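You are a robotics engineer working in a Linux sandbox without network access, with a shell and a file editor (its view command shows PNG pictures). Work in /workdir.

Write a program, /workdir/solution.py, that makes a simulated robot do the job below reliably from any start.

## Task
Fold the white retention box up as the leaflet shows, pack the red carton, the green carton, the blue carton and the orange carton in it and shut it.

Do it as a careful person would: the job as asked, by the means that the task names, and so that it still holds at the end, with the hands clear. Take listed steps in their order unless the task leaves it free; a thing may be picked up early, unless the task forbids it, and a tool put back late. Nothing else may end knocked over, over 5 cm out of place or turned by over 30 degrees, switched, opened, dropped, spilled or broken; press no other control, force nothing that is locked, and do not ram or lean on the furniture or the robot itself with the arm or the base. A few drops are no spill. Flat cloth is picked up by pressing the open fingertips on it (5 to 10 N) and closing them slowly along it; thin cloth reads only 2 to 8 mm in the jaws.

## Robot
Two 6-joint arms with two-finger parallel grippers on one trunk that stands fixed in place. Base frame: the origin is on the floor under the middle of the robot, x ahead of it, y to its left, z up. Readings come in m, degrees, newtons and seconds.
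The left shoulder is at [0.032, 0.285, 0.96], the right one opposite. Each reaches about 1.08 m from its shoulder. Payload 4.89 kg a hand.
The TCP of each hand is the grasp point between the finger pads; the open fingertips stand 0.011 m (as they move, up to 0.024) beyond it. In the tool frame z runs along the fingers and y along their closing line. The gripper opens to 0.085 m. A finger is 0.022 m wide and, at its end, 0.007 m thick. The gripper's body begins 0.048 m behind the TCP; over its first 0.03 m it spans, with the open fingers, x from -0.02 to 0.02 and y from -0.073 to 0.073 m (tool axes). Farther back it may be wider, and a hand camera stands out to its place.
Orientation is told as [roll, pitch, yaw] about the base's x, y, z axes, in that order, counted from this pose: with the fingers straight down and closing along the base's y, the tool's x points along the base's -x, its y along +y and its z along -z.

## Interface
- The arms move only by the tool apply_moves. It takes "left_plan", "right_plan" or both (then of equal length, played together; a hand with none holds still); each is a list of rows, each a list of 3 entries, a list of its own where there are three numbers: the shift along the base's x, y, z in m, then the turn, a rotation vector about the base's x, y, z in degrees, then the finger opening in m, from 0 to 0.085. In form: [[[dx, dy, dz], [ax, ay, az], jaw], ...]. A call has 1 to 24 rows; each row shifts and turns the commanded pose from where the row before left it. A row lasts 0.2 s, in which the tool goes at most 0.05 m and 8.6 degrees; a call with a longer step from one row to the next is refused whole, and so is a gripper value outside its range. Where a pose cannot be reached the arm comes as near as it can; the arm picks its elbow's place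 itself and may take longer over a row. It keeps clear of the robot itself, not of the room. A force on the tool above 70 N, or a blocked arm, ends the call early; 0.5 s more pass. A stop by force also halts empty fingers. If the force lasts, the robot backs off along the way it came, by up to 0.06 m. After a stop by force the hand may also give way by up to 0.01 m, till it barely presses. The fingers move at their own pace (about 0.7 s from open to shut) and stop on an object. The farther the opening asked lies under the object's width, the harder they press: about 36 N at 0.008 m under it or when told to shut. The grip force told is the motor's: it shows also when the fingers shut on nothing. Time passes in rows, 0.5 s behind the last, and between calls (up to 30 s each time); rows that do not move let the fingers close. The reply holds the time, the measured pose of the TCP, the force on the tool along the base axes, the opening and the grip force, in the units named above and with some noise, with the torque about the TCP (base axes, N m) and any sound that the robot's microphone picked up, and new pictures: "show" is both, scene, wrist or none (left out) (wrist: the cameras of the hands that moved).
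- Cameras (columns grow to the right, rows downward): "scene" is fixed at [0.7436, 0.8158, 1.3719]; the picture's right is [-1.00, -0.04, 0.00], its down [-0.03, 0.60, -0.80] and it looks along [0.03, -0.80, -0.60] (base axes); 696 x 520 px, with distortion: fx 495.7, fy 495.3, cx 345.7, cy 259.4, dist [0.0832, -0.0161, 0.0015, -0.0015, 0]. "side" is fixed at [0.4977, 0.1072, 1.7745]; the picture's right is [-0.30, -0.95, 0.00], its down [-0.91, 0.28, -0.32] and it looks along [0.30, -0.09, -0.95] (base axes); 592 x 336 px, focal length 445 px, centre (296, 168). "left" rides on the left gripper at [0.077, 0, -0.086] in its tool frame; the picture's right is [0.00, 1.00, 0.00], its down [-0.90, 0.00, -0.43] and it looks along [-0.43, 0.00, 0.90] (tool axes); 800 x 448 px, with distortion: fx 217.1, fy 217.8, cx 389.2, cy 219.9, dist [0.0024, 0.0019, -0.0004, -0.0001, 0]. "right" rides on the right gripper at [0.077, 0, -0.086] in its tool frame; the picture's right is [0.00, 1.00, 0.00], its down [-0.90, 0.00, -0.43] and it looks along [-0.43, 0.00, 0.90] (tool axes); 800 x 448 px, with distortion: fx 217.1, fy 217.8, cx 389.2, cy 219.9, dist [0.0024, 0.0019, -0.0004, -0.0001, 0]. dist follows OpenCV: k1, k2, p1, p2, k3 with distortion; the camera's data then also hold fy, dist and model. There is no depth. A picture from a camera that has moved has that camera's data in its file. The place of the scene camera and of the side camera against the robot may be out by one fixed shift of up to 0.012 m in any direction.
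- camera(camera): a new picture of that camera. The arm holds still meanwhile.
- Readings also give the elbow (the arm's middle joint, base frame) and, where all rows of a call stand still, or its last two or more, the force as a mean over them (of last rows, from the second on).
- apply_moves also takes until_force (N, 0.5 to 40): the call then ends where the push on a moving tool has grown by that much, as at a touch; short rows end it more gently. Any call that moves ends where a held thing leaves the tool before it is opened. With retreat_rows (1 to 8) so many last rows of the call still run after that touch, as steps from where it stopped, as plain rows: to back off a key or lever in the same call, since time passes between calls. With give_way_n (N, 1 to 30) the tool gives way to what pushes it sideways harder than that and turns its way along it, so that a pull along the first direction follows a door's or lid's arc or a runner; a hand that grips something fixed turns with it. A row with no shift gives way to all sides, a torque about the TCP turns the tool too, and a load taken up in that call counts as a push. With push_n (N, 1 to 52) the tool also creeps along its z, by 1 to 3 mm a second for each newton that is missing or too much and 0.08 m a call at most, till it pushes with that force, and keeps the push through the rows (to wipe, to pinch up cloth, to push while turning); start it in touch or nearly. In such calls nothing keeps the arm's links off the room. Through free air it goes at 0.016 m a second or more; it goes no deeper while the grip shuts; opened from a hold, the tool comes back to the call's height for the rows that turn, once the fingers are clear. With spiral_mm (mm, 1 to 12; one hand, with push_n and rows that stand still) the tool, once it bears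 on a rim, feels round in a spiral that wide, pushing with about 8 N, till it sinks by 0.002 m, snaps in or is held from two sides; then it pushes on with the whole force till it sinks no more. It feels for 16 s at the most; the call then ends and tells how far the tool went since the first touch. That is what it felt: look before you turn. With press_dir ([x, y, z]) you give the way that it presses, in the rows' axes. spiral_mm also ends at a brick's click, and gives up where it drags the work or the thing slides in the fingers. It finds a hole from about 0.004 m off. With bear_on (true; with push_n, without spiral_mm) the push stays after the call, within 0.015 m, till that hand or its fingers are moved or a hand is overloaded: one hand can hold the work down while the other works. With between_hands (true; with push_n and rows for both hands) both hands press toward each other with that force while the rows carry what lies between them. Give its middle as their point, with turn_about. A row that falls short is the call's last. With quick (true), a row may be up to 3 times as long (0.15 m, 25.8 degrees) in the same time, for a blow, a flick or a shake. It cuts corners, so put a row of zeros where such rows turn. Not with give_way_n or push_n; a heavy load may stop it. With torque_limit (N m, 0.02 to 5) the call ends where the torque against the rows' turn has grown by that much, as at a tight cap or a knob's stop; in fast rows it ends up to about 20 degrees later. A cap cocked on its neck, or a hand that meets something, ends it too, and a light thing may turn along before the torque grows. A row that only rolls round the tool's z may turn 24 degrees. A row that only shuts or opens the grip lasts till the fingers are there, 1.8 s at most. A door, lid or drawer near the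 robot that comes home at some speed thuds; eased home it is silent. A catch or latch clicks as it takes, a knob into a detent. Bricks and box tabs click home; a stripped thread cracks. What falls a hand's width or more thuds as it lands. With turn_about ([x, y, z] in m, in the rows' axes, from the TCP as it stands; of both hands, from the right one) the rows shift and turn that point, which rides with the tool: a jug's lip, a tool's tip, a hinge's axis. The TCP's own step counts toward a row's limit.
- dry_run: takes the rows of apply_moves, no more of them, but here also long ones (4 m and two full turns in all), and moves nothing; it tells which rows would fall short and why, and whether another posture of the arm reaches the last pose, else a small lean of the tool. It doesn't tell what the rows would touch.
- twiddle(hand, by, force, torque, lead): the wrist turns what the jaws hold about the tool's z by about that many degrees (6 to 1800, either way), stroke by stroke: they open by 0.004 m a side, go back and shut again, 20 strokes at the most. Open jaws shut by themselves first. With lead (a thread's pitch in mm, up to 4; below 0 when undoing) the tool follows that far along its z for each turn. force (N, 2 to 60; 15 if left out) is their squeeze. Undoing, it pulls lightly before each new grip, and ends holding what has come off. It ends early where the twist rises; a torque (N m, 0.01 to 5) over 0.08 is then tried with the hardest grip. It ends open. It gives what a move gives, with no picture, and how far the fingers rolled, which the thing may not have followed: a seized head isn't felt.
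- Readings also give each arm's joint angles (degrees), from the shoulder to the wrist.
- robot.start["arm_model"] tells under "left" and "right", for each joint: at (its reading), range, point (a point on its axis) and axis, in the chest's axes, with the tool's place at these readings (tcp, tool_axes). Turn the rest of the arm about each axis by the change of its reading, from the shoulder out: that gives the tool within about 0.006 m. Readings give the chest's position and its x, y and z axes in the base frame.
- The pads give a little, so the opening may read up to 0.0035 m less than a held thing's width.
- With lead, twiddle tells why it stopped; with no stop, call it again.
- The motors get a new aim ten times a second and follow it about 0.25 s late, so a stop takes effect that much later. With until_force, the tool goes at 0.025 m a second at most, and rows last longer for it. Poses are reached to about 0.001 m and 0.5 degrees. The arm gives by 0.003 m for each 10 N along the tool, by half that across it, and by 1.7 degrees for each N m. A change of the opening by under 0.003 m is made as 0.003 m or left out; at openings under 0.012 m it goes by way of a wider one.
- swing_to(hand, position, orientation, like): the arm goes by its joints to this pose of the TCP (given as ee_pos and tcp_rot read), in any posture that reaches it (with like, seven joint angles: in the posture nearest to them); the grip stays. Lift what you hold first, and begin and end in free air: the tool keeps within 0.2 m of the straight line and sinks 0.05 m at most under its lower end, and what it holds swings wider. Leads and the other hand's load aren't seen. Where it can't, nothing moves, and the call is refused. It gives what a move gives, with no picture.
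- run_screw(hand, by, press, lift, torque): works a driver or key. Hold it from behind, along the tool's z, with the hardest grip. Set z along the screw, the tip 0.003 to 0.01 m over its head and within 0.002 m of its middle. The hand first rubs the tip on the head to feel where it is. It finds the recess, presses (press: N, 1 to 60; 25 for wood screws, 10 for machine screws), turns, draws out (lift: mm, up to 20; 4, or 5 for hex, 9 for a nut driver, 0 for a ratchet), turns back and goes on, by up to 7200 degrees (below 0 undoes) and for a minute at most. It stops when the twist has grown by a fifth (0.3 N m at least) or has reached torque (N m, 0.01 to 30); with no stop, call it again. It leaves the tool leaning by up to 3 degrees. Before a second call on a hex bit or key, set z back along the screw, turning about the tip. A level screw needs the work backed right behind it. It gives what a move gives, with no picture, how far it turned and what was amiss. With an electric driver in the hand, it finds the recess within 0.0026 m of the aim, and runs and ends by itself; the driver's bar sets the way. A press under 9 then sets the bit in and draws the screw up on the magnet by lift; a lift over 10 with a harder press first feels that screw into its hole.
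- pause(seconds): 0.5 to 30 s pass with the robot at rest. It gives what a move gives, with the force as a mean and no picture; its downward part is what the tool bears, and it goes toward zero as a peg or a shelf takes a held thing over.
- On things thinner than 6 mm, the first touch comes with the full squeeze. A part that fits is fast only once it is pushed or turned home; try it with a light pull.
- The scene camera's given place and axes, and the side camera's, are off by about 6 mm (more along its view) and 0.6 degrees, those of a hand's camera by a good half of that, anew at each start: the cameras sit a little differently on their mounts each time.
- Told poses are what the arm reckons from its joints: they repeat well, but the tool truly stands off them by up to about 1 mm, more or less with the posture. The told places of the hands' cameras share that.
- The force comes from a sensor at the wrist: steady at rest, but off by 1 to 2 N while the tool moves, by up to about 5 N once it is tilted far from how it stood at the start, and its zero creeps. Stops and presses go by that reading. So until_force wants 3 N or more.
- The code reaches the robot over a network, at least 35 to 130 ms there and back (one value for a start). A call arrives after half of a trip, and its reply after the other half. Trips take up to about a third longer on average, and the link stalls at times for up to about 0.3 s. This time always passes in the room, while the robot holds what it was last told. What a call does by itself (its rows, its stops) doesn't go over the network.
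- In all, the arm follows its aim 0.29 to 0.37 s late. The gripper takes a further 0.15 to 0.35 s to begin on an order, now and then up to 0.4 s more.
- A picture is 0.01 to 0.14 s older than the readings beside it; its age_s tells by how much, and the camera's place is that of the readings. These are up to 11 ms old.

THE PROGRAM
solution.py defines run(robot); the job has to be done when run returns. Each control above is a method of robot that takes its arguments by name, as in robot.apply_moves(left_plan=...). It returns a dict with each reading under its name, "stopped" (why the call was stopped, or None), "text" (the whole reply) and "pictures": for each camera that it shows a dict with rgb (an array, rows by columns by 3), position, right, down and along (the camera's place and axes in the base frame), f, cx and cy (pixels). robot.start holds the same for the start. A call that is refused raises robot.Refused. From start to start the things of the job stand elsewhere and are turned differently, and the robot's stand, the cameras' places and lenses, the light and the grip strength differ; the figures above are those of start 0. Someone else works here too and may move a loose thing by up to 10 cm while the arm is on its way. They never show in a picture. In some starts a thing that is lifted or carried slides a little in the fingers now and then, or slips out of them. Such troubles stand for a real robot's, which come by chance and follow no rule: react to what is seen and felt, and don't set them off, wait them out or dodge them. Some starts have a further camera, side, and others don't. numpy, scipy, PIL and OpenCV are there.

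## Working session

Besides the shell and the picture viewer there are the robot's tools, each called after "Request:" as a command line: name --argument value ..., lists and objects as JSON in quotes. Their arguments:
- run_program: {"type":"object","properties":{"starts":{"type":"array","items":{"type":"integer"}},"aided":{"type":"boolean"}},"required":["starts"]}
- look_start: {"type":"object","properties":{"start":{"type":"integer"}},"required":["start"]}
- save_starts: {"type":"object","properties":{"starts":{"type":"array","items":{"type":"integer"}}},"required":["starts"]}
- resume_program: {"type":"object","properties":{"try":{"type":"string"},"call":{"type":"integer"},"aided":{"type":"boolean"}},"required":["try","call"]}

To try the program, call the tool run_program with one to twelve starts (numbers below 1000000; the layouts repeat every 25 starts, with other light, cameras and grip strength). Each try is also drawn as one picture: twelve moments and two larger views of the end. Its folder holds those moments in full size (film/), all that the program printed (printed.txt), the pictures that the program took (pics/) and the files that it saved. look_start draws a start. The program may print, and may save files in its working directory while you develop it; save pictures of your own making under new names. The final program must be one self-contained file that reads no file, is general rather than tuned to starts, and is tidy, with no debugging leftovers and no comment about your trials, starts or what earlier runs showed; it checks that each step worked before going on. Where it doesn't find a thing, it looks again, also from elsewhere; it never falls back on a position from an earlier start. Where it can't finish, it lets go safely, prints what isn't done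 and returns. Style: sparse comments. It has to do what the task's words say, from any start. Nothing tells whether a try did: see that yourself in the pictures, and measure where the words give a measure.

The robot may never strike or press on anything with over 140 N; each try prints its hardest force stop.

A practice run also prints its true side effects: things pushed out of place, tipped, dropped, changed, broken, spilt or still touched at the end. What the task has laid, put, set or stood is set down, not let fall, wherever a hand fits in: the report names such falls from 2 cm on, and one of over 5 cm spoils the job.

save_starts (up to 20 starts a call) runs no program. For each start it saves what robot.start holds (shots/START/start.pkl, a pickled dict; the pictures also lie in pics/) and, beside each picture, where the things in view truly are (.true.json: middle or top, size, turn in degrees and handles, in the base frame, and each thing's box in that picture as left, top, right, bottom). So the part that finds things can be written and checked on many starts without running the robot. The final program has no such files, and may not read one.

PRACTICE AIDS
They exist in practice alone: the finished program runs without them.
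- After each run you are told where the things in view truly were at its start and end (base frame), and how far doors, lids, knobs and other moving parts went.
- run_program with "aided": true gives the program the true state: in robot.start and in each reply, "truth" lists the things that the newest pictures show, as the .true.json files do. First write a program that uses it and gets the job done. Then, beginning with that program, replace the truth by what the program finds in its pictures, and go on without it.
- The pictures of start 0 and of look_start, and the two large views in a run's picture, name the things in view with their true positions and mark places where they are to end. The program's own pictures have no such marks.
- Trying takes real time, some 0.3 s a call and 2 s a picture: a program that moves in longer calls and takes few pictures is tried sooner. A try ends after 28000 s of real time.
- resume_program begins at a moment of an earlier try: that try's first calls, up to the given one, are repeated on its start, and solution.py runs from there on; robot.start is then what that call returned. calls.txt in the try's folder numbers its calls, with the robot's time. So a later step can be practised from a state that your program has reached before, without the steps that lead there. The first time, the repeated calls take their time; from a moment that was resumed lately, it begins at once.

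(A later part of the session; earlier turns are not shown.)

```bash
cd /workdir; cat src/5_pack.py
```

```text
# Cartons

def search(b, colours):
    """Finds cartons on the table, from as many viewpoints as it takes."""
    best = {}
    for lean, y in ((28, 300), (0, 330), (18, 480), (18, 160)):
        b.rest(L, F, lean=lean, y=y)
        views = b.views(b.shoot(L, F))
        for colour in colours:
            carton = find_carton(views, colour, b.edge)
            if carton and (colour not in best or carton.misfit < best[colour].misfit):
                best[colour] = carton
        if len(best) == len(colours) and all(carton.misfit < 2.5 for carton in best.values()):
            break
    b.cartons.update(best)
    for colour in colours:
        if colour not in best:
            raise Halt(f'the {colour} carton was not found')


def spot(b, hand, colour, misfit=3):
    """Looks at a carton from close above; whether it is clearly seen where it was expected."""
    before, carton = b.cartons[colour], find_carton(b.views(b.shoot(hand)), colour, b.edge)
    if carton is None:
        search(b, [colour])
        return False
    b.cartons[colour] = carton
    return carton.misfit < misfit and norm(carton.p - before.p) < 25


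def others(b, colour):
    return [carton for name, carton in b.cartons.items() if name != colour]


class Grasp:
    def __init__(self, carton, hand, quarter, lean, skew, play):
        camera = carton.yaw + 90 * quarter + skew
        along, across = vec(cos(camera), sin(camera), 0), vec(-sin(camera), cos(camera), 0)
        self.hand, self.width, self.R = hand, carton.size[1 - quarter % 2], tool(camera, *lean * along[:2])
        self.opening = min(85, self.width + play + abs(skew))
        self.widest = (self.width + 22 * abs(sin(skew))) / cos(skew)
        self.height = max(carton.size[2] - 14, 4 + 11 * abs(sin(lean)))
        self.tip = vec(*carton.p[:2], TABLE + self.height) - 7 * sin(lean) * along
        self.feet = np.array([self.tip + a * along + k * (self.opening / 2 + 8) * across
                              for a, k in product((-11, 0, 11, 25 * sin(lean)), (-1, 1))])
        self.awkward = abs(lean) + 30 * (quarter % 2) + 2 * abs(skew)

    def at(self, up=0, jaw=None, shift=0):
        return tip_at(self.tip + up * UP + shift, self.R, self.width)._replace(jaw=jaw or self.width - 10)

    def lookout(self):
        return self.at(0, 85, -80 * self.R[:, 2])

    def room(self, card, cartons):
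        """How far the open hand keeps from these points of the card and from these cartons."""
        x, y, z = ((card - self.tip) @ self.R).T
        deep = np.interp(-z, (50, 60, 90, 100), (11, 20, 38, 100))
        wide = self.opening / 2 + np.interp(-z, (30, 50, 65), (8, 20, 35))
        return min([*np.maximum(abs(x) - deep, abs(y) - wide), *(carton.distance(self.feet) for carton in cartons), 8])


def choose_grasp(b, colour, hands=(L, F)):
    carton, card, options = b.cartons[colour], BLANK.raised(b.state), []
    leans, skews = (0, 12, -12, 24, -24, 34, -34, 44, -44, -54), (0, -20, 20, -35, 35)
    for hand, quarter, lean, skew, play in product(hands, range(4), leans, skews, (20, 11)):
        grasp = Grasp(carton, hand, quarter, lean, skew, play)
        if grasp.widest < 80 and reachable(hand, grasp.at(), grasp.lookout()):
            cost = grasp.awkward + abs(posture(hand, grasp.at())[1]) / 30 + 80 * (OUT[hand] * (carton.p[1] - 90) < 0)
            options.append((cost - 12 * grasp.room(card, others(b, colour)) - 3 * play, grasp))
    if not options:
        raise Blocked(f'the {colour} carton is out of reach')
    return min(options, key=lambda option: option[0])[1]


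def hover(b, hand, goal):
    """Brings a hand down on a pose from above, with the other one out of its way."""
    b.rest(*[h for h in OUT if h != hand or norm(b.pose(h).p - goal.p) > 120])
    high = goal._replace(p=vec(*goal.p[:2], max(goal.p[2], b.pose(hand).p[2])))
    b.move(hand, *b.via(hand, high if reachable(hand, high) else goal), goal, still=2)


def pick(b, colour):
    for tries in range(5):
        grasp = choose_grasp(b, colour)
        hand = grasp.hand
        hover(b, hand, grasp.lookout())
        if not spot(b, hand, colour, 3 + tries):
            continue
        grasp = choose_grasp(b, colour, [hand])
        b.move(hand, *b.via(hand, grasp.lookout()._replace(jaw=grasp.opening)), still=2)
        if b.move(hand, grasp.at(20, grasp.opening), grasp.at(0, grasp.opening), step=5, until_force=8):
            b.move(hand, grasp.at(), still=2)
            if grasp.width - 5 < b.width(hand) < grasp.widest + 5:
                return grasp
            b.move(hand, b.by(hand, jaw=grasp.opening), still=2)
        b.move(hand, b.by(hand, 80 * UP))
    raise Blocked(f'the {colour} carton could not be gripped')


def behind_walls(b, grasp):
    """Whether a carton has to rise over the box's walls before it can be moved."""
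    return b.angle('front') > 45 and -150 < b.local(grasp.tip)[1] < 120


def carry(b, colour, grasp, way, goal, opening):
    """Takes the gripped carton along the way and sets it down; it is then expected under the hand."""
    hand, carton = grasp.hand, b.cartons[colour]
    try:
        b.move(hand, grasp.at(68 if behind_walls(b, grasp) else 28), step=20, holding=True)
        b.move(hand, *b.via(hand, way[0]), *way[1:], step=30, holding=True, still=1)
        b.move(hand, b.shifted(goal, 25 * UP), step=20, holding=True)
        b.move(hand, b.shifted(goal, -3 * UP), step=4, holding=True, until_force=4)
    finally:
        b.cartons[colour] = carton._replace(p=vec(*b.pose(hand).p[:2], carton.p[2]))
    b.move(hand, b.by(hand, 0.7 * UP, opening), still=2)
    b.move(hand, b.by(hand, 90 * UP), still=1)


def let_go(b):
    """Sets down whatever is gripped and lifts the hands."""
    for hand in (L, F):
        if b.jaw[hand] > 10 and b.width(hand) > b.jaw[hand] + 4:
            b.move(hand, b.by(hand, (6 - b.tip(hand)[2]) * UP), step=4, until_force=4)
    withdraw(b)


def in_the_way(b, p, margin):
    """Whether the flat blank passes near this point on its way to the work place."""
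    for x, y, yaw in np.linspace(b.state[:3], work_place(b), 12):
        q = (p - [x, y, 0]) @ turn(0, 0, yaw)
        if norm(np.maximum(abs(q[:2] - [0, 64]) - [145, 254], 0)) < margin:
            return True
    return False


def park(b, colour, grasp):
    """Sets a gripped carton down where it is out of the way and easy to reach."""
    hand, carton = grasp.hand, b.cartons[colour]
    spots = [vec(b.edge + x, OUT[hand] * y, carton.p[2]) for x, y in product((90, 180, 270), (400, 470, 540))]
    spots = [p for p in spots if not in_the_way(b, p, 80) and all(norm(c.p - p) > 100 for c in others(b, colour))
             and reachable(hand, tip_at(p, tool()), grasp.at(30, shift=p - carton.p))]
    if not spots:
        raise Blocked(f'there is no free place for the {colour} carton')
    shift = min(spots, key=lambda p: norm(p - carton.p)) - carton.p
    way = [grasp.at(68 if behind_walls(b, grasp) else 28, shift=shift)]
    carry(b, colour, grasp, way, grasp.at(shift=shift), grasp.opening)
    spot(b, hand, colour)


def clear_way(b):
    for _ in range(10):
        colours = [colour for colour, carton in b.cartons.items() if in_the_way(b, carton.p, 65)]
        if not colours:
            return b.rest(L, F)
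        colour = max(colours, key=lambda c: abs(b.cartons[c].p[1]))
        try:
            park(b, colour, pick(b, colour))
        except Blocked:
            let_go(b)
            search(b, [colour])
    raise Halt("a carton stays in the blank's way")


def put_in(b, colour):
    def pose(x, y, up, lean=0):
        return b.at(vec(x, y, grasp.height + up), tool(180, 0, lean), grasp.width)._replace(jaw=grasp.at().jaw)

    def merit(slot):
        middle = np.array([pose(slot[0] + x, slot[1], 0).p for x in (-25, 0, 25)])
        return min(12, *(carton.distance(middle) for carton in others(b, colour))), OUT[grasp.hand] * slot[1]

    grasp = pick(b, colour)
    for _ in range(2):
        if grasp.awkward:
            park(b, colour, grasp)
            grasp = pick(b, colour)
    if behind_walls(b, grasp):
        way = []
    elif grasp.hand == L:
        way = [pose(220, max(b.tip(L)[1], 140), 28), pose(220, 70, 28), pose(150, 20, 35), pose(140, 20, 68)]
    else:
        way = [pose(40, -150, 28), pose(40, -125, 68)]
    x, y = max(product((38, -38), (28, -26)), key=merit)
    lean = 5 if y < 0 else -3
    carry(b, colour, grasp, way + [pose(x, y, 68, lean)], pose(x, y, 3, lean), grasp.width + 5)


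def in_box(b, carton):
    """Whether a carton lies in the box, clear of where the wings and the flap come down."""
    return (abs(b.local(carton.corners()) - [0, 6, 0]) < [84, 68, 50]).all()


def pack(b, colour):
    """A carton that fell in is taken up again and set down properly."""
    for tries in range(5):
        set_down = True
        try:
            put_in(b, colour)
        except Blocked:
            set_down = False
            let_go(b)
        b.rest(L, F)
        carton = find_carton(overview(b), colour, b.edge)
        if carton:
            b.cartons[colour] = carton
            if in_box(b, carton) and (set_down or tries > 1):
                return
    raise Halt(f'the {colour} carton did not get into the box')


# Shutting

def shut(b, *_):
    """L raises the back wall and lowers the lid; F holds the box at first and then guides the flap in."""
    def behind(back, angle, u, x, lean_x, lean_y, gap=0):
        lid = Lid(b, back, angle)
        return b.touching(lid.point(x, u, -1.5 - gap), lid.axes[:, 1], tool(90, lean_x, lean_y))

    def lower(start, end, u_start, u_end):
        stages = graded(2 + (end - start) // 4, (start, u_start), (end, u_end))[1:]
        b.feel(L, *[behind(90, a, u, 0, 0, max(80 - a, 12)) for a, u in stages], force=12)

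    def at_flap(distance, height):
        return b.at(vec(0, 76.5 - distance, 54.6 + height), tool(-90, 0, -10), corner=(-11, 0))

    back, angle, ledge, press = b.angle('back'), b.angle('lid'), tool(-90, 0, -45), tool(-90, 0, -20)
    b.go({F: b.via(F, b.at(vec(-15, -90, 120), ledge)),
          L: [b.at(vec(-170, 260, 235), tool(135, -40)), b.at(vec(-170, 220, 120), tool(90, -60))]})
    b.move(F, b.at(vec(-15, -73, 64), ledge, corner=(11, 0)))
    b.press(F, 35, bear_on=True)
    b.expect({'back': 42, 'lid': 28, 'flap': 59})
    b.move(L, behind(back, angle, 110, -140, -55, 0, 10), behind(back, angle, 110, -74, -55, 0, 28))
    b.move(L, *chain(behind, 8, (back, angle, 110, -74, -55, 0, 15), (90, 0, 100, -74, -50, 10, 0)), still=1)
    b.move(L, *chain(behind, 5, (90, 0, 100, -74, -50, 10), (90, 10, 80, -68, -30, 35), (90, 28, 56, 0, 0, 48)), still=1)
    lower(28, 53, 56, 56)
    b.move(F, b.by(F, 18 * UP), step=6)
    b.move(F, b.by(F, vec(0, -50, 5)), still=1)
    lower(53, 68, 56, 48)
    b.move(F, at_flap(195, 18), at_flap(172, 14))
    b.move(F, at_flap(162, 10), at_flap(150, 6), at_flap(138, 5), step=3, still=1)
    lower(68, 79, 48, 48)
    b.move(F, at_flap(160, 8), step=8)
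    lower(79, 89, 48, 48)
    b.move(F, b.at(vec(0, -90, 105), press), b.at(vec(0, -52, 90), press))
    b.move(L, b.by(L, vec(0, 30, 60)))
    b.move(F, b.at(vec(0, -52, 59.5), press), step=3, still=2)
    b.dwell(2)
    b.move(F, b.by(F, 60 * UP), step=5)
    b.move(F, *b.via(F, viewpoint(b, F)), still=2)
    # A shut box has the outline of an open one, but hides the cartons.
    views = b.views(b.shoot(F))
    if not any(find_carton(views, colour, b.edge) for colour in ('red', 'green')):
        b.expect({'back': 88, 'lid': 92})
        b.assume({'flap': 88})


def push_in(b):
    """Pushes the shut box clear of the table's edge."""
    R, distance = tool(180, -25), b.edge + 110 - b.origin[0]
    b.rest(L)
    b.move(F, b.at(vec(-125, 0, 100), R), b.at(vec(-108, 0, 22), R, corner=(-11, 0)))
    b.move(F, b.at(vec(distance - 93, 0, 22), R, corner=(-11, 0)), step=8, still=1)
    b.move(F, b.by(F, vec(-25, 0, 0)), b.by(F, vec(-30, 0, 110)))
    b.state[:2] += distance * b.axes[:2, 0]


def prepare(b):
    survey(b)
    search(b, list(HUES))
    clear_way(b)
    place(b, 8)


def finish(b):
    attempt(b, push_in)
    b.rest(L, F)


def job(b):
    return [
        ("bring the blank to the table's edge", prepare),
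        ('crease the far side', partial(fold, act=crack_far_side, least={'far': 9}, margin=9)),
        ('fold the sides up', partial(fold, act=raise_sides, least={'near': 88, 'far': 88}, margin=10)),
        ('fold the front ears in', partial(fold, act=fold_ears, least={'near front ear': 75, 'far front ear': 75}, margin=25)),
        ('fold the back ears in', partial(fold, act=fold_ears, least={'far back ear': 86, 'near back ear': 86}, margin=25)),
        ('fold and lock the front wall', partial(fold, act=fold_front, least={'front': 84, 'inner': 74}, margin=5)),
        ('fold the back wall up', partial(fold, act=raise_back, least={'back': 25}, margin=7)),
        ('fold the wings and the flap', partial(fold, act=fork_lid_parts, least={'near wing': 45, 'far wing': 45, 'flap': 50})),
        ('set the wings upright', partial(fold, act=press_wings, least={'near wing': 92, 'far wing': 92})),
        ('raise the back wall again', partial(fold, act=raise_back, least={'back': 30}, margin=9)),
        *[(f'pack the {colour} carton', partial(pack, colour=colour)) for colour in HUES],
        ('shut the lid', partial(fold, act=shut, least={'back': 80, 'lid': 84})),
        ("push the box away from the table's edge", finish),
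    ]


def run(robot):
    b = Bot(robot)
    steps = job(b)
    try:
        while steps:
            steps[0][1](b)
            steps.pop(0)
    except (Halt, robot.Refused) as trouble:
        print(f'Stopped: {trouble}. Not done: {"; ".join(name for name, _ in steps)}.')
        try:
            let_go(b)
            b.rest(L, F)
        except (Halt, robot.Refused):
            print('The hands could not be moved clear.')
```

```bash
cd /workdir; awk 'length > 120 {print FILENAME": "FNR": "length}' src/[1-5]_*.py; cat summ; cat show; src/build dev
```

```text
src/2_see.py: 204: 122
src/3_bot.py: 79: 121
src/3_bot.py: 141: 123
src/4_fold.py: 7: 122
src/5_pack.py: 234: 121
src/5_pack.py: 284: 127
src/5_pack.py: 285: 124
src/5_pack.py: 288: 128
#!/usr/bin/env python
"""summ RUN: one line per start with retries, troubles and the end"""
import sys, glob, re
for d in sorted(glob.glob('/workdir/runs/%s_*' % sys.argv[1])):
    t = open(d + '/log.txt').read(); parts = re.split(r'== step (\d+) ', t); out = []
    for n, p in zip(parts[1::2], parts[2::2]):
        k = len(re.findall(r'^L\d+ attempt', p, re.M)); x = len(re.findall(r'!!', p))
        if k > 1 or x: out.append('%s:%d%s' % (n, k, '!' * x))
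    sup = [float(x) for x in re.findall(r'sup ([\d.]+)', t)]; errs = [max(abs(float(v)) for v in x.split()) for x in re.findall(r'err \[([^\]]*)\]', t)]
    print(d.split('/')[-1], 'last', parts[-2], ' '.join(out), 'clicks', t.count('click'), 'minsup %.2f' % min(sup or [0]), 'maxerr %.1f' % max(errs[1:] or [0]), *re.findall(r'Stopped: [^.]*', t), 'CRASH' * ('Traceback' in t))
#!/bin/bash
# show RUN_start [from-step] [extra grep -v]
grep -v '^  \. \(slide\|hold\|pick\|carry\|rest\|fold_ear\|raise_side\|crack\|inspect\|attempt\|calib\|survey\|search\|fork\|fold_front\)' /workdir/runs/$1/log.txt | grep -v '^  carton\|^  grasp\|held thing left' | sed -n "/== step ${2:-0} /,/== step ${3:-99} /p" | sed 's/ cpu [0-9]//; s/  */ /g; s/\[ /[/g; s/ \]/]/g' | cut -c1-170
```

Request:
run_program --starts '[203,221,224,200,206,208,211,213,216,217,219,222]' --aided true

```text
start 203: the program ran to its end; ended at 975 s after 513 calls; force stops 0; side effects: none; picture: runs/065_start203/film.png
truly, at the start (base frame, m): white retention box middle [0.774, -0.023, 0.741], turned -154.0 degrees; red carton middle [0.792, 0.31, 0.75], turned 28.0 degrees; white retention box inside top [0.775, -0.024, 0.743], turned -154.0 degrees; green carton middle [0.83, 0.218, 0.75], turned -120.0 degrees; blue carton middle [1.043, -0.315, 0.75], turned 175.0 degrees; orange carton middle [0.688, -0.361, 0.75], turned 10.0 degrees; white retention box inner wall middle [0.703, 0.123, 0.741], turned to -0.0 degrees (shut 90.0, open 0.0); white retention box wall top middle [0.716, 0.097, 0.741], turned to -0.0 degrees (shut 90.0, open 0.0); white retention box left front ear middle [0.835, 0.121, 0.741], turned to -0.0 degrees (shut 90.0, open 0.0); white retention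 box right back ear middle [0.714, -0.167, 0.741], turned to 0.0 degrees (shut 90.0, open 0.0); white retention box front wall middle [0.729, 0.07, 0.741], turned to -0.0 degrees (shut 90.0, open 0.0); white retention box right lid wing middle [0.768, -0.253, 0.741], turned to 0.0 degrees (shut 90.0, open 0.0); white retention box right side middle [0.668, -0.075, 0.741], turned to 0.0 degrees (shut 90.0, open 0.0); white retention box right front ear middle [0.623, 0.018, 0.741], turned to -0.0 degrees (shut 90.0, open 0.0); white retention box left side middle [0.881, 0.029, 0.741], turned to 0.0 degrees (shut 90.0, open 0.0); white retention box back wall middle [0.82, -0.115, 0.741], turned to -0.0 degrees (shut 90.0, open 0.0)
truly, at the end (base frame, m): white retention box middle [0.679, 0.021, 0.741], turned -179.0 degrees; red carton middle [0.716, 0.049, 0.753], turned 1.0 degrees; white retention box inside top [0.679, 0.02, 0.743], turned -179.0 degrees; green carton middle [0.638, 0.046, 0.753], turned -179.0 degrees; blue carton middle [0.717, -0.006, 0.753], turned -179.0 degrees; orange carton middle [0.64, -0.007, 0.753], turned 1.0 degrees; white retention box wall top middle [0.677, 0.095, 0.794], turned to 94.5 degrees (shut 90.0, open 0.0); white retention box left front ear middle [0.739, 0.096, 0.768], turned to 89.6 degrees (shut 90.0, open 0.0); white retention box front wall middle [0.677, 0.098, 0.768], turned to 89.5 degrees (shut 90.0, open 0.0); white retention box lid flap middle [0.677, 0.087, 0.773], turned to 87.6 degrees (shut 90.0, open 0.0); white retention box inner wall middle [0.677, 0.091, 0.768], turned to 84.7 degrees (shut 90.0, open 0.0); white retention box right front ear middle [0.616, 0.093, 0.767], turned to 89.6 degrees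 (shut 90.0, open 0.0); white retention box back wall middle [0.68, -0.056, 0.768], turned to 87.6 degrees (shut 90.0, open 0.0); white retention box left back ear middle [0.742, -0.051, 0.768], turned to 89.5 degrees (shut 90.0, open 0.0); white retention box right back ear middle [0.618, -0.053, 0.767], turned to 89.5 degrees (shut 90.0, open 0.0); white retention box lid middle [0.679, 0.014, 0.795], turned to 92.0 degrees (shut 90.0, open 0.0)
truly, parts that move: white retention box inner wall turns from 90 (shut) to 0 (open) degrees: -0 at the start, -0 to 109.5 on the way, 84.7 at the end; white retention box wall top turns from 90 (shut) to 0 (open) degrees: -0 at the start, -0 to 98.6 on the way, 94.5 at the end; white retention box left front ear turns from 90 (shut) to 0 (open) degrees: -0 at the start, -68.1 to 141.9 on the way, 89.6 at the end; white retention box right back ear turns from 90 (shut) to 0 (open) degrees: 0 at the start, -68.7 to 153.7 on the way, 89.5 at the end; white retention box front wall turns from 90 (shut) to 0 (open) degrees: -0 at the start, -0 to 90.5 on the way, 89.5 at the end; white retention box right lid wing turns from 90 (shut) to 0 (open) degrees: 0 at the start, 0 to 161.9 on the way, 93 at the end; white retention box right side turns from 90 (shut) to 0 (open) degrees: 0 at the start, -0.3 to 158 on the way, 91.3 at the end; white retention box right front ear turns from 90 (shut) to 0 (open) degrees: -0 at the start, -68.8 to 150.8 on the way, 89.6 at the end

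start 221: the program ran to its end; ended at 1130 s after 652 calls; force stops 0; side effects: none; picture: runs/065_start221/film.png
truly, at the start (base frame, m): white retention box middle [0.812, -0.219, 0.741], turned -13.0 degrees; red carton middle [0.888, 0.305, 0.75], turned -96.0 degrees; white retention box inside top [0.812, -0.217, 0.743], turned -13.0 degrees; green carton middle [0.815, 0.225, 0.75], turned 32.0 degrees; blue carton middle [0.786, -0.508, 0.75], turned 29.0 degrees; orange carton middle [1.06, -0.404, 0.75], turned -94.0 degrees; white retention box left front ear middle [0.673, -0.291, 0.741], turned to -0.0 degrees (shut 90.0, open 0.0); white retention box inner wall middle [0.774, -0.377, 0.741], turned to -0.0 degrees (shut 90.0, open 0.0); white retention box wall top middle [0.781, -0.348, 0.741], turned to -0.0 degrees (shut 90.0, open 0.0); white retention box front wall middle [0.788, -0.319, 0.741], turned to -0.0 degrees (shut 90.0, open 0.0); white retention box left lid wing middle [0.754, 0.005, 0.741], turned to 0.0 degrees (shut 90.0, open 0.0); white retention box left side middle [0.697, -0.192, 0.741], turned to -0.0 degrees (shut 90.0, open 0.0); white retention box left back ear middle [0.72, -0.092, 0.741], turned to 0.0 degrees (shut 90.0, open 0.0); white retention box right front ear middle [0.903, -0.346, 0.741], turned to -0.0 degrees (shut 90.0, open 0.0); white retention box lid flap middle [0.879, 0.068, 0.741], turned to 0.0 degrees (shut 90.0, open 0.0); white retention box lid middle [0.858, -0.023, 0.741], turned to 0.0 degrees (shut 90.0, open 0.0)
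truly, at the end (base frame, m): white retention box middle [0.676, -0.018, 0.741], turned 0.0 degrees; red carton middle [0.711, 0.011, 0.753], turned -180.0 degrees; white retention box inside top [0.676, -0.016, 0.743], turned 0.0 degrees; green carton middle [0.636, 0.011, 0.753], turned 0.0 degrees; blue carton middle [0.713, -0.043, 0.753], turned 0.0 degrees; orange carton middle [0.709, -0.136, 0.75], turned 0.0 degrees; white retention box lid flap middle [0.674, 0.215, 0.88], turned to 57.8 degrees (shut 90.0, open 0.0); white retention box right lid wing middle [0.76, 0.15, 0.834], turned to 94.2 degrees (shut 90.0, open 0.0); white retention box lid middle [0.674, 0.159, 0.816], turned to -0.2 degrees (shut 90.0, open 0.0); white retention box left lid wing middle [0.589, 0.149, 0.834], turned to 94.9 degrees (shut 90.0, open 0.0); white retention box wall top middle [0.676, -0.091, 0.794], turned to 94.2 degrees (shut 90.0, open 0.0); white retention box front wall middle [0.676, -0.094, 0.768], turned to 89.5 degrees (shut 90.0, open 0.0); white retention box right front ear middle [0.738, -0.091, 0.768], turned to 89.6 degrees (shut 90.0, open 0.0); white retention box inner wall middle [0.676, -0.087, 0.768], turned to 85.0 degrees (shut 90.0, open 0.0); white retention box left front ear middle [0.615, -0.091, 0.767], turned to 89.6 degrees (shut 90.0, open 0.0); white retention box back wall middle [0.675, 0.08, 0.757], turned to 36.8 degrees (shut 90.0, open 0.0)
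truly, parts that move: white retention box left front ear turns from 90 (shut) to 0 (open) degrees: -0 at the start, -68.8 to 145.2 on the way, 89.6 at the end; white retention box inner wall turns from 90 (shut) to 0 (open) degrees: -0 at the start, -0 to 108.9 on the way, 85 at the end; white retention box wall top turns from 90 (shut) to 0 (open) degrees: -0 at the start, -0 to 99 on the way, 94.2 at the end; white retention box front wall turns from 90 (shut) to 0 (open) degrees: -0 at the start, -0.5 to 90.5 on the way, 89.5 at the end; white retention box left lid wing turns from 90 (shut) to 0 (open) degrees: 0 at the start, 0 to 165 on the way, 94.9 at the end; white retention box left side turns from 90 (shut) to 0 (open) degrees: -0 at the start, -0.1 to 158 on the way, 91.2 at the end; white retention box left back ear turns from 90 (shut) to 0 (open) degrees: 0 at the start, -68.8 to 151.7 on the way, 87.7 at the end; white retention box right front ear turns from 90 (shut) to 0 (open) degrees: -0 at the start, -68.2 to 142.8 on the way, 89.6 at the end

start 224: the program ran to its end; ended at 977 s after 522 calls; force stops 0; side effects: none; picture: runs/065_start224/film.png
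truly, at the start (base frame, m): white retention box middle [0.756, -0.029, 0.741], turned 154.0 degrees; red carton middle [1.026, 0.198, 0.75], turned 9.0 degrees; white retention box inside top [0.755, -0.031, 0.743], turned 154.0 degrees; green carton middle [0.883, 0.258, 0.75], turned 79.0 degrees; blue carton middle [0.702, -0.39, 0.75], turned -117.0 degrees; orange carton middle [1.102, -0.3, 0.75], turned 147.0 degrees; white retention box lid flap middle [0.628, -0.295, 0.741], turned to 0.0 degrees (shut 90.0, open 0.0); white retention box left lid wing middle [0.764, -0.26, 0.741], turned to 0.0 degrees (shut 90.0, open 0.0); white retention box right front ear middle [0.694, 0.114, 0.741], turned to -0.0 degrees (shut 90.0, open 0.0); white retention box lid middle [0.669, -0.211, 0.741], turned to -0.0 degrees (shut 90.0, open 0.0); white retention box inner wall middle [0.827, 0.117, 0.741], turned to -0.0 degrees (shut 90.0, open 0.0); white retention box wall top middle [0.814, 0.091, 0.741], turned to -0.0 degrees (shut 90.0, open 0.0); white retention box front wall middle [0.801, 0.064, 0.741], turned to -0.0 degrees (shut 90.0, open 0.0); white retention box right side middle [0.65, 0.022, 0.741], turned to -0.0 degrees (shut 90.0, open 0.0); white retention box right lid wing middle [0.571, -0.167, 0.741], turned to 0.0 degrees (shut 90.0, open 0.0); white retention box left back ear middle [0.818, -0.173, 0.741], turned to 0.0 degrees (shut 90.0, open 0.0)
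truly, at the end (base frame, m): white retention box middle [0.73, 0.021, 0.741], turned -180.0 degrees; red carton middle [0.766, 0.046, 0.753], turned 1.0 degrees; white retention box inside top [0.73, 0.019, 0.743], turned -180.0 degrees; green carton middle [0.69, 0.045, 0.753], turned 0.0 degrees; blue carton middle [0.767, -0.008, 0.753], turned 0.0 degrees; orange carton middle [0.692, -0.008, 0.753], turned -180.0 degrees; white retention box wall top middle [0.729, 0.094, 0.794], turned to 94.6 degrees (shut 90.0, open 0.0); white retention box front wall middle [0.729, 0.098, 0.768], turned to 89.5 degrees (shut 90.0, open 0.0); white retention box lid flap middle [0.729, 0.086, 0.773], turned to 87.5 degrees (shut 90.0, open 0.0); white retention box inner wall middle [0.729, 0.09, 0.768], turned to 84.6 degrees (shut 90.0, open 0.0); white retention box right front ear middle [0.667, 0.094, 0.768], turned to 89.6 degrees (shut 90.0, open 0.0); white retention box left front ear middle [0.791, 0.095, 0.768], turned to 89.6 degrees (shut 90.0, open 0.0); white retention box back wall middle [0.73, -0.057, 0.768], turned to 87.6 degrees (shut 90.0, open 0.0); white retention box right back ear middle [0.668, -0.053, 0.768], turned to 89.5 degrees (shut 90.0, open 0.0); white retention box left back ear middle [0.792, -0.052, 0.768], turned to 89.5 degrees (shut 90.0, open 0.0); white retention box lid middle [0.73, 0.014, 0.795], turned to 92.2 degrees (shut 90.0, open 0.0)
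truly, parts that move: white retention box lid flap turns from 90 (shut) to 0 (open) degrees: 0 at the start, -3.1 to 112.7 on the way, 87.5 at the end; white retention box left lid wing turns from 90 (shut) to 0 (open) degrees: 0 at the start, 0 to 163.1 on the way, 93.7 at the end; white retention box right front ear turns from 90 (shut) to 0 (open) degrees: -0 at the start, -63.1 to 146.2 on the way, 89.6 at the end; white retention box lid turns from 90 (shut) to 0 (open) degrees: -0 at the start, -1.4 to 92.2 on the way, 92.2 at the end; white retention box inner wall turns from 90 (shut) to 0 (open) degrees: -0 at the start, -0 to 108.6 on the way, 84.6 at the end; white retention box wall top turns from 90 (shut) to 0 (open) degrees: -0 at the start, -0 to 98.4 on the way, 94.6 at the end; white retention box front wall turns from 90 (shut) to 0 (open) degrees: -0 at the start, -0 to 90.5 on the way, 89.5 at the end; white retention box right side turns from 90 (shut) to 0 (open) degrees: -0 at the start, -0.1 to 156.3 on the way, 89.8 at the end

start 200: the program ran to its end; ended at 885 s after 480 calls; force stops 0; side effects: none; picture: runs/065_start200/film.png
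truly, at the start (base frame, m): white retention box middle [0.758, -0.028, 0.741], turned -41.0 degrees; red carton middle [0.907, 0.421, 0.75], turned 113.0 degrees; white retention box inside top [0.759, -0.027, 0.743], turned -41.0 degrees; green carton middle [0.845, 0.325, 0.75], turned -139.0 degrees; blue carton middle [0.665, -0.337, 0.75], turned 31.0 degrees; orange carton middle [0.868, -0.366, 0.75], turned 47.0 degrees; white retention box left back ear middle [0.736, 0.126, 0.741], turned to 0.0 degrees (shut 90.0, open 0.0); white retention box left side middle [0.669, 0.049, 0.741], turned to -0.0 degrees (shut 90.0, open 0.0); white retention box left lid wing middle [0.811, 0.197, 0.741], turned to 0.0 degrees (shut 90.0, open 0.0); white retention box left front ear middle [0.602, -0.029, 0.741], turned to -0.0 degrees (shut 90.0, open 0.0); white retention box inner wall middle [0.652, -0.151, 0.741], turned to -0.0 degrees (shut 90.0, open 0.0); white retention box back wall middle [0.826, 0.05, 0.741], turned to -0.0 degrees (shut 90.0, open 0.0); white retention box wall top middle [0.671, -0.129, 0.741], turned to -0.0 degrees (shut 90.0, open 0.0); white retention box lid middle [0.89, 0.124, 0.741], turned to 0.0 degrees (shut 90.0, open 0.0); white retention box front wall middle [0.691, -0.106, 0.741], turned to -0.0 degrees (shut 90.0, open 0.0); white retention box right front ear middle [0.78, -0.183, 0.741], turned to -0.0 degrees (shut 90.0, open 0.0)
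truly, at the end (base frame, m): white retention box middle [0.68, -0.022, 0.741], turned -1.0 degrees; red carton middle [0.717, 0.005, 0.753], turned 180.0 degrees; white retention box inside top [0.68, -0.02, 0.743], turned -1.0 degrees; green carton middle [0.644, 0.005, 0.753], turned 179.0 degrees; blue carton middle [0.717, -0.049, 0.753], turned -1.0 degrees; orange carton middle [0.642, -0.048, 0.753], turned -1.0 degrees; white retention box wall top middle [0.679, -0.096, 0.794], turned to 94.5 degrees (shut 90.0, open 0.0); white retention box front wall middle [0.679, -0.099, 0.768], turned to 89.5 degrees (shut 90.0, open 0.0); white retention box right front ear middle [0.741, -0.096, 0.768], turned to 89.6 degrees (shut 90.0, open 0.0); white retention box lid flap middle [0.679, -0.087, 0.774], turned to 87.7 degrees (shut 90.0, open 0.0); white retention box inner wall middle [0.679, -0.092, 0.768], turned to 84.7 degrees (shut 90.0, open 0.0); white retention box left front ear middle [0.618, -0.095, 0.767], turned to 89.6 degrees (shut 90.0, open 0.0); white retention box back wall middle [0.681, 0.056, 0.768], turned to 87.6 degrees (shut 90.0, open 0.0); white retention box right back ear middle [0.743, 0.051, 0.768], turned to 89.5 degrees (shut 90.0, open 0.0); white retention box left back ear middle [0.619, 0.052, 0.767], turned to 89.5 degrees (shut 90.0, open 0.0); white retention box lid middle [0.68, -0.015, 0.795], turned to 91.9 degrees (shut 90.0, open 0.0)
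truly, parts that move: white retention box left back ear turns from 90 (shut) to 0 (open) degrees: 0 at the start, -69.3 to 153.6 on the way, 89.5 at the end; white retention box left side turns from 90 (shut) to 0 (open) degrees: -0 at the start, -1 to 158.2 on the way, 91.1 at the end; white retention box left lid wing turns from 90 (shut) to 0 (open) degrees: 0 at the start, 0 to 162.6 on the way, 93.4 at the end; white retention box left front ear turns from 90 (shut) to 0 (open) degrees: -0 at the start, -69.3 to 151.1 on the way, 89.6 at the end; white retention box inner wall turns from 90 (shut) to 0 (open) degrees: -0 at the start, -0 to 108.8 on the way, 84.7 at the end; white retention box back wall turns from 90 (shut) to 0 (open) degrees: -0 at the start, -1.3 to 90.5 on the way, 87.6 at the end; white retention box wall top turns from 90 (shut) to 0 (open) degrees: -0 at the start, -0 to 99 on the way, 94.5 at the end; white retention box lid turns from 90 (shut) to 0 (open) degrees: 0 at the start, -1.3 to 91.9 on the way, 91.9 at the end

start 206: the program ran to its end; ended at 952 s after 505 calls; force stops 0; side effects: none; picture: runs/065_start206/film.png
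truly, at the start (base frame, m): white retention box middle [0.796, 0.03, 0.741], turned -159.0 degrees; red carton middle [0.676, 0.266, 0.75], turned -36.0 degrees; white retention box inside top [0.797, 0.029, 0.743], turned -159.0 degrees; green carton middle [0.737, 0.39, 0.75], turned -2.0 degrees; blue carton middle [0.642, -0.224, 0.75], turned -94.0 degrees; orange carton middle [0.723, -0.426, 0.75], turned -131.0 degrees; white retention box right lid wing middle [0.77, -0.199, 0.741], turned to 0.0 degrees (shut 90.0, open 0.0); white retention box right back ear middle [0.723, -0.108, 0.741], turned to 0.0 degrees (shut 90.0, open 0.0); white retention box inner wall middle [0.737, 0.182, 0.741], turned to -0.0 degrees (shut 90.0, open 0.0); white retention box wall top middle [0.748, 0.154, 0.741], turned to -0.0 degrees (shut 90.0, open 0.0); white retention box front wall middle [0.759, 0.126, 0.741], turned to -0.0 degrees (shut 90.0, open 0.0); white retention box lid middle [0.869, -0.157, 0.741], turned to 0.0 degrees (shut 90.0, open 0.0); white retention box right side middle [0.686, -0.013, 0.741], turned to 0.0 degrees (shut 90.0, open 0.0); white retention box right front ear middle [0.649, 0.083, 0.741], turned to -0.0 degrees (shut 90.0, open 0.0); white retention box left front ear middle [0.869, 0.169, 0.741], turned to -0.0 degrees (shut 90.0, open 0.0); white retention box lid flap middle [0.903, -0.244, 0.741], turned to 0.0 degrees (shut 90.0, open 0.0)
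truly, at the end (base frame, m): white retention box middle [0.68, 0.023, 0.741], turned -179.0 degrees; red carton middle [0.716, 0.049, 0.753], turned 1.0 degrees; white retention box inside top [0.68, 0.021, 0.743], turned -179.0 degrees; green carton middle [0.64, 0.049, 0.753], turned 0.0 degrees; blue carton middle [0.718, -0.005, 0.753], turned 0.0 degrees; orange carton middle [0.642, -0.006, 0.753], turned -179.0 degrees; white retention box wall top middle [0.679, 0.097, 0.794], turned to 94.6 degrees (shut 90.0, open 0.0); white retention box front wall middle [0.679, 0.1, 0.768], turned to 89.5 degrees (shut 90.0, open 0.0); white retention box left front ear middle [0.741, 0.097, 0.767], turned to 89.6 degrees (shut 90.0, open 0.0); white retention box lid flap middle [0.679, 0.088, 0.774], turned to 87.7 degrees (shut 90.0, open 0.0); white retention box inner wall middle [0.679, 0.093, 0.768], turned to 84.6 degrees (shut 90.0, open 0.0); white retention box right front ear middle [0.618, 0.096, 0.767], turned to 89.6 degrees (shut 90.0, open 0.0); white retention box back wall middle [0.681, -0.055, 0.768], turned to 87.6 degrees (shut 90.0, open 0.0); white retention box left back ear middle [0.743, -0.05, 0.767], turned to 89.5 degrees (shut 90.0, open 0.0); white retention box lid middle [0.68, 0.016, 0.795], turned to 91.9 degrees (shut 90.0, open 0.0); white retention box right back ear middle [0.619, -0.051, 0.767], turned to 89.6 degrees (shut 90.0, open 0.0)
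truly, parts that move: white retention box right lid wing turns from 90 (shut) to 0 (open) degrees: 0 at the start, 0 to 161 on the way, 92.7 at the end; white retention box right back ear turns from 90 (shut) to 0 (open) degrees: 0 at the start, -69.4 to 159 on the way, 89.6 at the end; white retention box inner wall turns from 90 (shut) to 0 (open) degrees: -0 at the start, -0 to 108.7 on the way, 84.6 at the end; white retention box wall top turns from 90 (shut) to 0 (open) degrees: -0 at the start, -0.1 to 99 on the way, 94.6 at the end; white retention box front wall turns from 90 (shut) to 0 (open) degrees: -0 at the start, -0 to 90.5 on the way, 89.5 at the end; white retention box lid turns from 90 (shut) to 0 (open) degrees: 0 at the start, -1.2 to 91.9 on the way, 91.9 at the end; white retention box right side turns from 90 (shut) to 0 (open) degrees: 0 at the start, -0.2 to 158.2 on the way, 91.3 at the end; white retention box right front ear turns from 90 (shut) to 0 (open) degrees: -0 at the start, -69.4 to 151.3 on the way, 89.6 at the end

start 208: the program ran to its end; ended at 983 s after 537 calls; force stops 0; side effects: none; picture: runs/065_start208/film.png
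truly, at the start (base frame, m): white retention box middle [0.825, -0.09, 0.741], turned 38.0 degrees; red carton middle [0.819, 0.244, 0.75], turned 157.0 degrees; white retention box inside top [0.824, -0.088, 0.743], turned 38.0 degrees; green carton middle [0.952, 0.235, 0.75], turned -61.0 degrees; blue carton middle [0.695, -0.262, 0.75], turned -41.0 degrees; orange carton middle [0.928, -0.357, 0.75], turned 129.0 degrees; white retention box lid flap middle [0.644, 0.143, 0.741], turned to 0.0 degrees (shut 90.0, open 0.0); white retention box left lid wing middle [0.615, 0.006, 0.741], turned to 0.0 degrees (shut 90.0, open 0.0); white retention box lid middle [0.701, 0.069, 0.741], turned to -0.0 degrees (shut 90.0, open 0.0); white retention box right lid wing middle [0.784, 0.138, 0.741], turned to 0.0 degrees (shut 90.0, open 0.0); white retention box left side middle [0.732, -0.162, 0.741], turned to 0.0 degrees (shut 90.0, open 0.0); white retention box left back ear middle [0.669, -0.081, 0.741], turned to 0.0 degrees (shut 90.0, open 0.0); white retention box back wall middle [0.761, -0.008, 0.741], turned to -0.0 degrees (shut 90.0, open 0.0); white retention box left front ear middle [0.795, -0.243, 0.741], turned to -0.0 degrees (shut 90.0, open 0.0)
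truly, at the end (base frame, m): white retention box middle [0.73, -0.023, 0.741], turned -1.0 degrees; red carton middle [0.768, 0.005, 0.753], turned 179.0 degrees; white retention box inside top [0.73, -0.022, 0.743], turned -1.0 degrees; green carton middle [0.693, 0.006, 0.753], turned -1.0 degrees; blue carton middle [0.767, -0.049, 0.753], turned -1.0 degrees; orange carton middle [0.691, -0.048, 0.753], turned 179.0 degrees; white retention box wall top middle [0.729, -0.097, 0.794], turned to 94.7 degrees (shut 90.0, open 0.0); white retention box front wall middle [0.729, -0.1, 0.768], turned to 89.5 degrees (shut 90.0, open 0.0); white retention box lid flap middle [0.729, -0.089, 0.773], turned to 87.7 degrees (shut 90.0, open 0.0); white retention box inner wall middle [0.729, -0.093, 0.768], turned to 84.5 degrees (shut 90.0, open 0.0); white retention box left front ear middle [0.667, -0.096, 0.767], turned to 89.6 degrees (shut 90.0, open 0.0); white retention box right front ear middle [0.791, -0.098, 0.767], turned to 89.6 degrees (shut 90.0, open 0.0); white retention box back wall middle [0.731, 0.054, 0.768], turned to 87.6 degrees (shut 90.0, open 0.0); white retention box left back ear middle [0.67, 0.051, 0.767], turned to 89.5 degrees (shut 90.0, open 0.0); white retention box right back ear middle [0.793, 0.049, 0.767], turned to 89.5 degrees (shut 90.0, open 0.0); white retention box lid middle [0.73, -0.016, 0.795], turned to 92.0 degrees (shut 90.0, open 0.0)
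truly, parts that move: white retention box lid flap turns from 90 (shut) to 0 (open) degrees: 0 at the start, -6.5 to 114.2 on the way, 87.7 at the end; white retention box left lid wing turns from 90 (shut) to 0 (open) degrees: 0 at the start, 0 to 162 on the way, 92.7 at the end; white retention box lid turns from 90 (shut) to 0 (open) degrees: -0 at the start, -1.3 to 92 on the way, 92 at the end; white retention box right lid wing turns from 90 (shut) to 0 (open) degrees: 0 at the start, -0.1 to 163.5 on the way, 93.5 at the end; white retention box left side turns from 90 (shut) to 0 (open) degrees: 0 at the start, -0.4 to 158.2 on the way, 91.2 at the end; white retention box left back ear turns from 90 (shut) to 0 (open) degrees: 0 at the start, -69.4 to 152.8 on the way, 89.5 at the end; white retention box back wall turns from 90 (shut) to 0 (open) degrees: -0 at the start, -1.2 to 90.5 on the way, 87.6 at the end; white retention box left front ear turns from 90 (shut) to 0 (open) degrees: -0 at the start, -69.5 to 144.2 on the way, 89.6 at the end

start 211: the program ran to its end; ended at 878 s after 475 calls; force stops 0; side effects: none; picture: runs/065_start211/film.png
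truly, at the start (base frame, m): white retention box middle [0.826, -0.098, 0.741], turned -6.0 degrees; red carton middle [0.73, 0.273, 0.75], turned 166.0 degrees; white retention box inside top [0.826, -0.097, 0.743], turned -6.0 degrees; green carton middle [0.7, 0.391, 0.75], turned -141.0 degrees; blue carton middle [0.803, -0.425, 0.75], turned 152.0 degrees; orange carton middle [0.927, -0.462, 0.75], turned -142.0 degrees; white retention box left lid wing middle [0.741, 0.116, 0.741], turned to 0.0 degrees (shut 90.0, open 0.0); white retention box left front ear middle [0.698, -0.188, 0.741], turned to -0.0 degrees (shut 90.0, open 0.0); white retention box lid flap middle [0.857, 0.195, 0.741], turned to 0.0 degrees (shut 90.0, open 0.0); white retention box left back ear middle [0.719, 0.016, 0.741], turned to 0.0 degrees (shut 90.0, open 0.0); white retention box lid middle [0.847, 0.102, 0.741], turned to 0.0 degrees (shut 90.0, open 0.0); white retention box inner wall middle [0.809, -0.26, 0.741], turned to -0.0 degrees (shut 90.0, open 0.0); white retention box wall top middle [0.812, -0.231, 0.741], turned to -0.0 degrees (shut 90.0, open 0.0); white retention box left side middle [0.708, -0.086, 0.741], turned to -0.0 degrees (shut 90.0, open 0.0); white retention box front wall middle [0.815, -0.201, 0.741], turned to -0.0 degrees (shut 90.0, open 0.0)
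truly, at the end (base frame, m): white retention box middle [0.73, -0.023, 0.741], turned 0.0 degrees; red carton middle [0.769, 0.005, 0.753], turned 180.0 degrees; white retention box inside top [0.73, -0.021, 0.743], turned 0.0 degrees; green carton middle [0.692, 0.005, 0.753], turned 179.0 degrees; blue carton middle [0.767, -0.05, 0.753], turned 180.0 degrees; orange carton middle [0.692, -0.05, 0.753], turned 180.0 degrees; white retention box wall top middle [0.729, -0.097, 0.794], turned to 94.6 degrees (shut 90.0, open 0.0); white retention box front wall middle [0.729, -0.1, 0.768], turned to 89.5 degrees (shut 90.0, open 0.0); white retention box lid flap middle [0.729, -0.088, 0.773], turned to 87.4 degrees (shut 90.0, open 0.0); white retention box inner wall middle [0.729, -0.093, 0.768], turned to 84.7 degrees (shut 90.0, open 0.0); white retention box left front ear middle [0.667, -0.096, 0.767], turned to 89.6 degrees (shut 90.0, open 0.0); white retention box right front ear middle [0.791, -0.097, 0.768], turned to 89.6 degrees (shut 90.0, open 0.0); white retention box back wall middle [0.73, 0.055, 0.768], turned to 87.6 degrees (shut 90.0, open 0.0); white retention box left back ear middle [0.668, 0.051, 0.767], turned to 89.5 degrees (shut 90.0, open 0.0); white retention box right back ear middle [0.792, 0.05, 0.768], turned to 89.5 degrees (shut 90.0, open 0.0); white retention box lid middle [0.73, -0.016, 0.795], turned to 92.3 degrees (shut 90.0, open 0.0)
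truly, parts that move: white retention box left lid wing turns from 90 (shut) to 0 (open) degrees: 0 at the start, 0 to 160.6 on the way, 92.1 at the end; white retention box left front ear turns from 90 (shut) to 0 (open) degrees: -0 at the start, -69.5 to 151 on the way, 89.6 at the end; white retention box lid flap turns from 90 (shut) to 0 (open) degrees: 0 at the start, -9.8 to 110.3 on the way, 87.4 at the end; white retention box left back ear turns from 90 (shut) to 0 (open) degrees: 0 at the start, -69.5 to 153.2 on the way, 89.5 at the end; white retention box lid turns from 90 (shut) to 0 (open) degrees: 0 at the start, -3.7 to 92.3 on the way, 92.3 at the end; white retention box inner wall turns from 90 (shut) to 0 (open) degrees: -0 at the start, -0 to 108.6 on the way, 84.7 at the end; white retention box wall top turns from 90 (shut) to 0 (open) degrees: -0 at the start, -0 to 99 on the way, 94.6 at the end; white retention box left side turns from 90 (shut) to 0 (open) degrees: -0 at the start, -1.4 to 158.2 on the way, 91.3 at the end

start 213: the program ran to its end; ended at 901 s after 502 calls; force stops 0; side effects: none; picture: runs/065_start213/film.png
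truly, at the start (base frame, m): white retention box middle [0.807, 0.002, 0.741], turned 160.0 degrees; red carton middle [0.755, 0.339, 0.75], turned -115.0 degrees; white retention box inside top [0.806, 0.0, 0.743], turned 160.0 degrees; green carton middle [0.98, 0.249, 0.75], turned 52.0 degrees; blue carton middle [0.759, -0.378, 0.75], turned 99.0 degrees; orange carton middle [0.895, -0.313, 0.75], turned -117.0 degrees; white retention box lid flap middle [0.706, -0.275, 0.741], turned to 0.0 degrees (shut 90.0, open 0.0); white retention box right front ear middle [0.731, 0.138, 0.741], turned to -0.0 degrees (shut 90.0, open 0.0); white retention box right side middle [0.696, 0.042, 0.741], turned to 0.0 degrees (shut 90.0, open 0.0); white retention box right lid wing middle [0.636, -0.154, 0.741], turned to 0.0 degrees (shut 90.0, open 0.0); white retention box lid middle [0.738, -0.187, 0.741], turned to 0.0 degrees (shut 90.0, open 0.0); white retention box right back ear middle [0.661, -0.054, 0.741], turned to 0.0 degrees (shut 90.0, open 0.0); white retention box front wall middle [0.842, 0.099, 0.741], turned to -0.0 degrees (shut 90.0, open 0.0); white retention box wall top middle [0.852, 0.127, 0.741], turned to -0.0 degrees (shut 90.0, open 0.0); white retention box left lid wing middle [0.837, -0.227, 0.741], turned to 0.0 degrees (shut 90.0, open 0.0); white retention box inner wall middle [0.863, 0.154, 0.741], turned to -0.0 degrees (shut 90.0, open 0.0)
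truly, at the end (base frame, m): white retention box middle [0.681, 0.026, 0.741], turned -179.0 degrees; red carton middle [0.718, 0.051, 0.753], turned -180.0 degrees; white retention box inside top [0.681, 0.024, 0.743], turned -179.0 degrees; green carton middle [0.642, 0.05, 0.753], turned 0.0 degrees; blue carton middle [0.718, -0.002, 0.753], turned -179.0 degrees; orange carton middle [0.643, -0.003, 0.753], turned -179.0 degrees; white retention box wall top middle [0.68, 0.1, 0.794], turned to 94.8 degrees (shut 90.0, open 0.0); white retention box front wall middle [0.68, 0.103, 0.768], turned to 89.5 degrees (shut 90.0, open 0.0); white retention box left front ear middle [0.742, 0.1, 0.768], turned to 89.6 degrees (shut 90.0, open 0.0); white retention box lid flap middle [0.68, 0.091, 0.773], turned to 87.7 degrees (shut 90.0, open 0.0); white retention box inner wall middle [0.68, 0.096, 0.768], turned to 84.4 degrees (shut 90.0, open 0.0); white retention box right front ear middle [0.618, 0.099, 0.767], turned to 89.6 degrees (shut 90.0, open 0.0); white retention box back wall middle [0.682, -0.052, 0.768], turned to 87.6 degrees (shut 90.0, open 0.0); white retention box left back ear middle [0.744, -0.047, 0.768], turned to 89.5 degrees (shut 90.0, open 0.0); white retention box lid middle [0.681, 0.019, 0.795], turned to 92.0 degrees (shut 90.0, open 0.0); white retention box right back ear middle [0.62, -0.048, 0.767], turned to 89.5 degrees (shut 90.0, open 0.0)
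truly, parts that move: white retention box lid flap turns from 90 (shut) to 0 (open) degrees: 0 at the start, 0 to 114.6 on the way, 87.7 at the end; white retention box right front ear turns from 90 (shut) to 0 (open) degrees: -0 at the start, -69.8 to 145.2 on the way, 89.6 at the end; white retention box right side turns from 90 (shut) to 0 (open) degrees: 0 at the start, 0 to 158.3 on the way, 91.2 at the end; white retention box right lid wing turns from 90 (shut) to 0 (open) degrees: 0 at the start, 0 to 162.7 on the way, 93.1 at the end; white retention box lid turns from 90 (shut) to 0 (open) degrees: 0 at the start, -1.7 to 92 on the way, 92 at the end; white retention box right back ear turns from 90 (shut) to 0 (open) degrees: 0 at the start, -69.8 to 152.6 on the way, 89.5 at the end; white retention box front wall turns from 90 (shut) to 0 (open) degrees: -0 at the start, -0.2 to 90.5 on the way, 89.5 at the end; white retention box wall top turns from 90 (shut) to 0 (open) degrees: -0 at the start, -0 to 98.6 on the way, 94.8 at the end

start 216: the program ran to its end; ended at 934 s after 503 calls; force stops 0; side effects: none; picture: runs/065_start216/film.png
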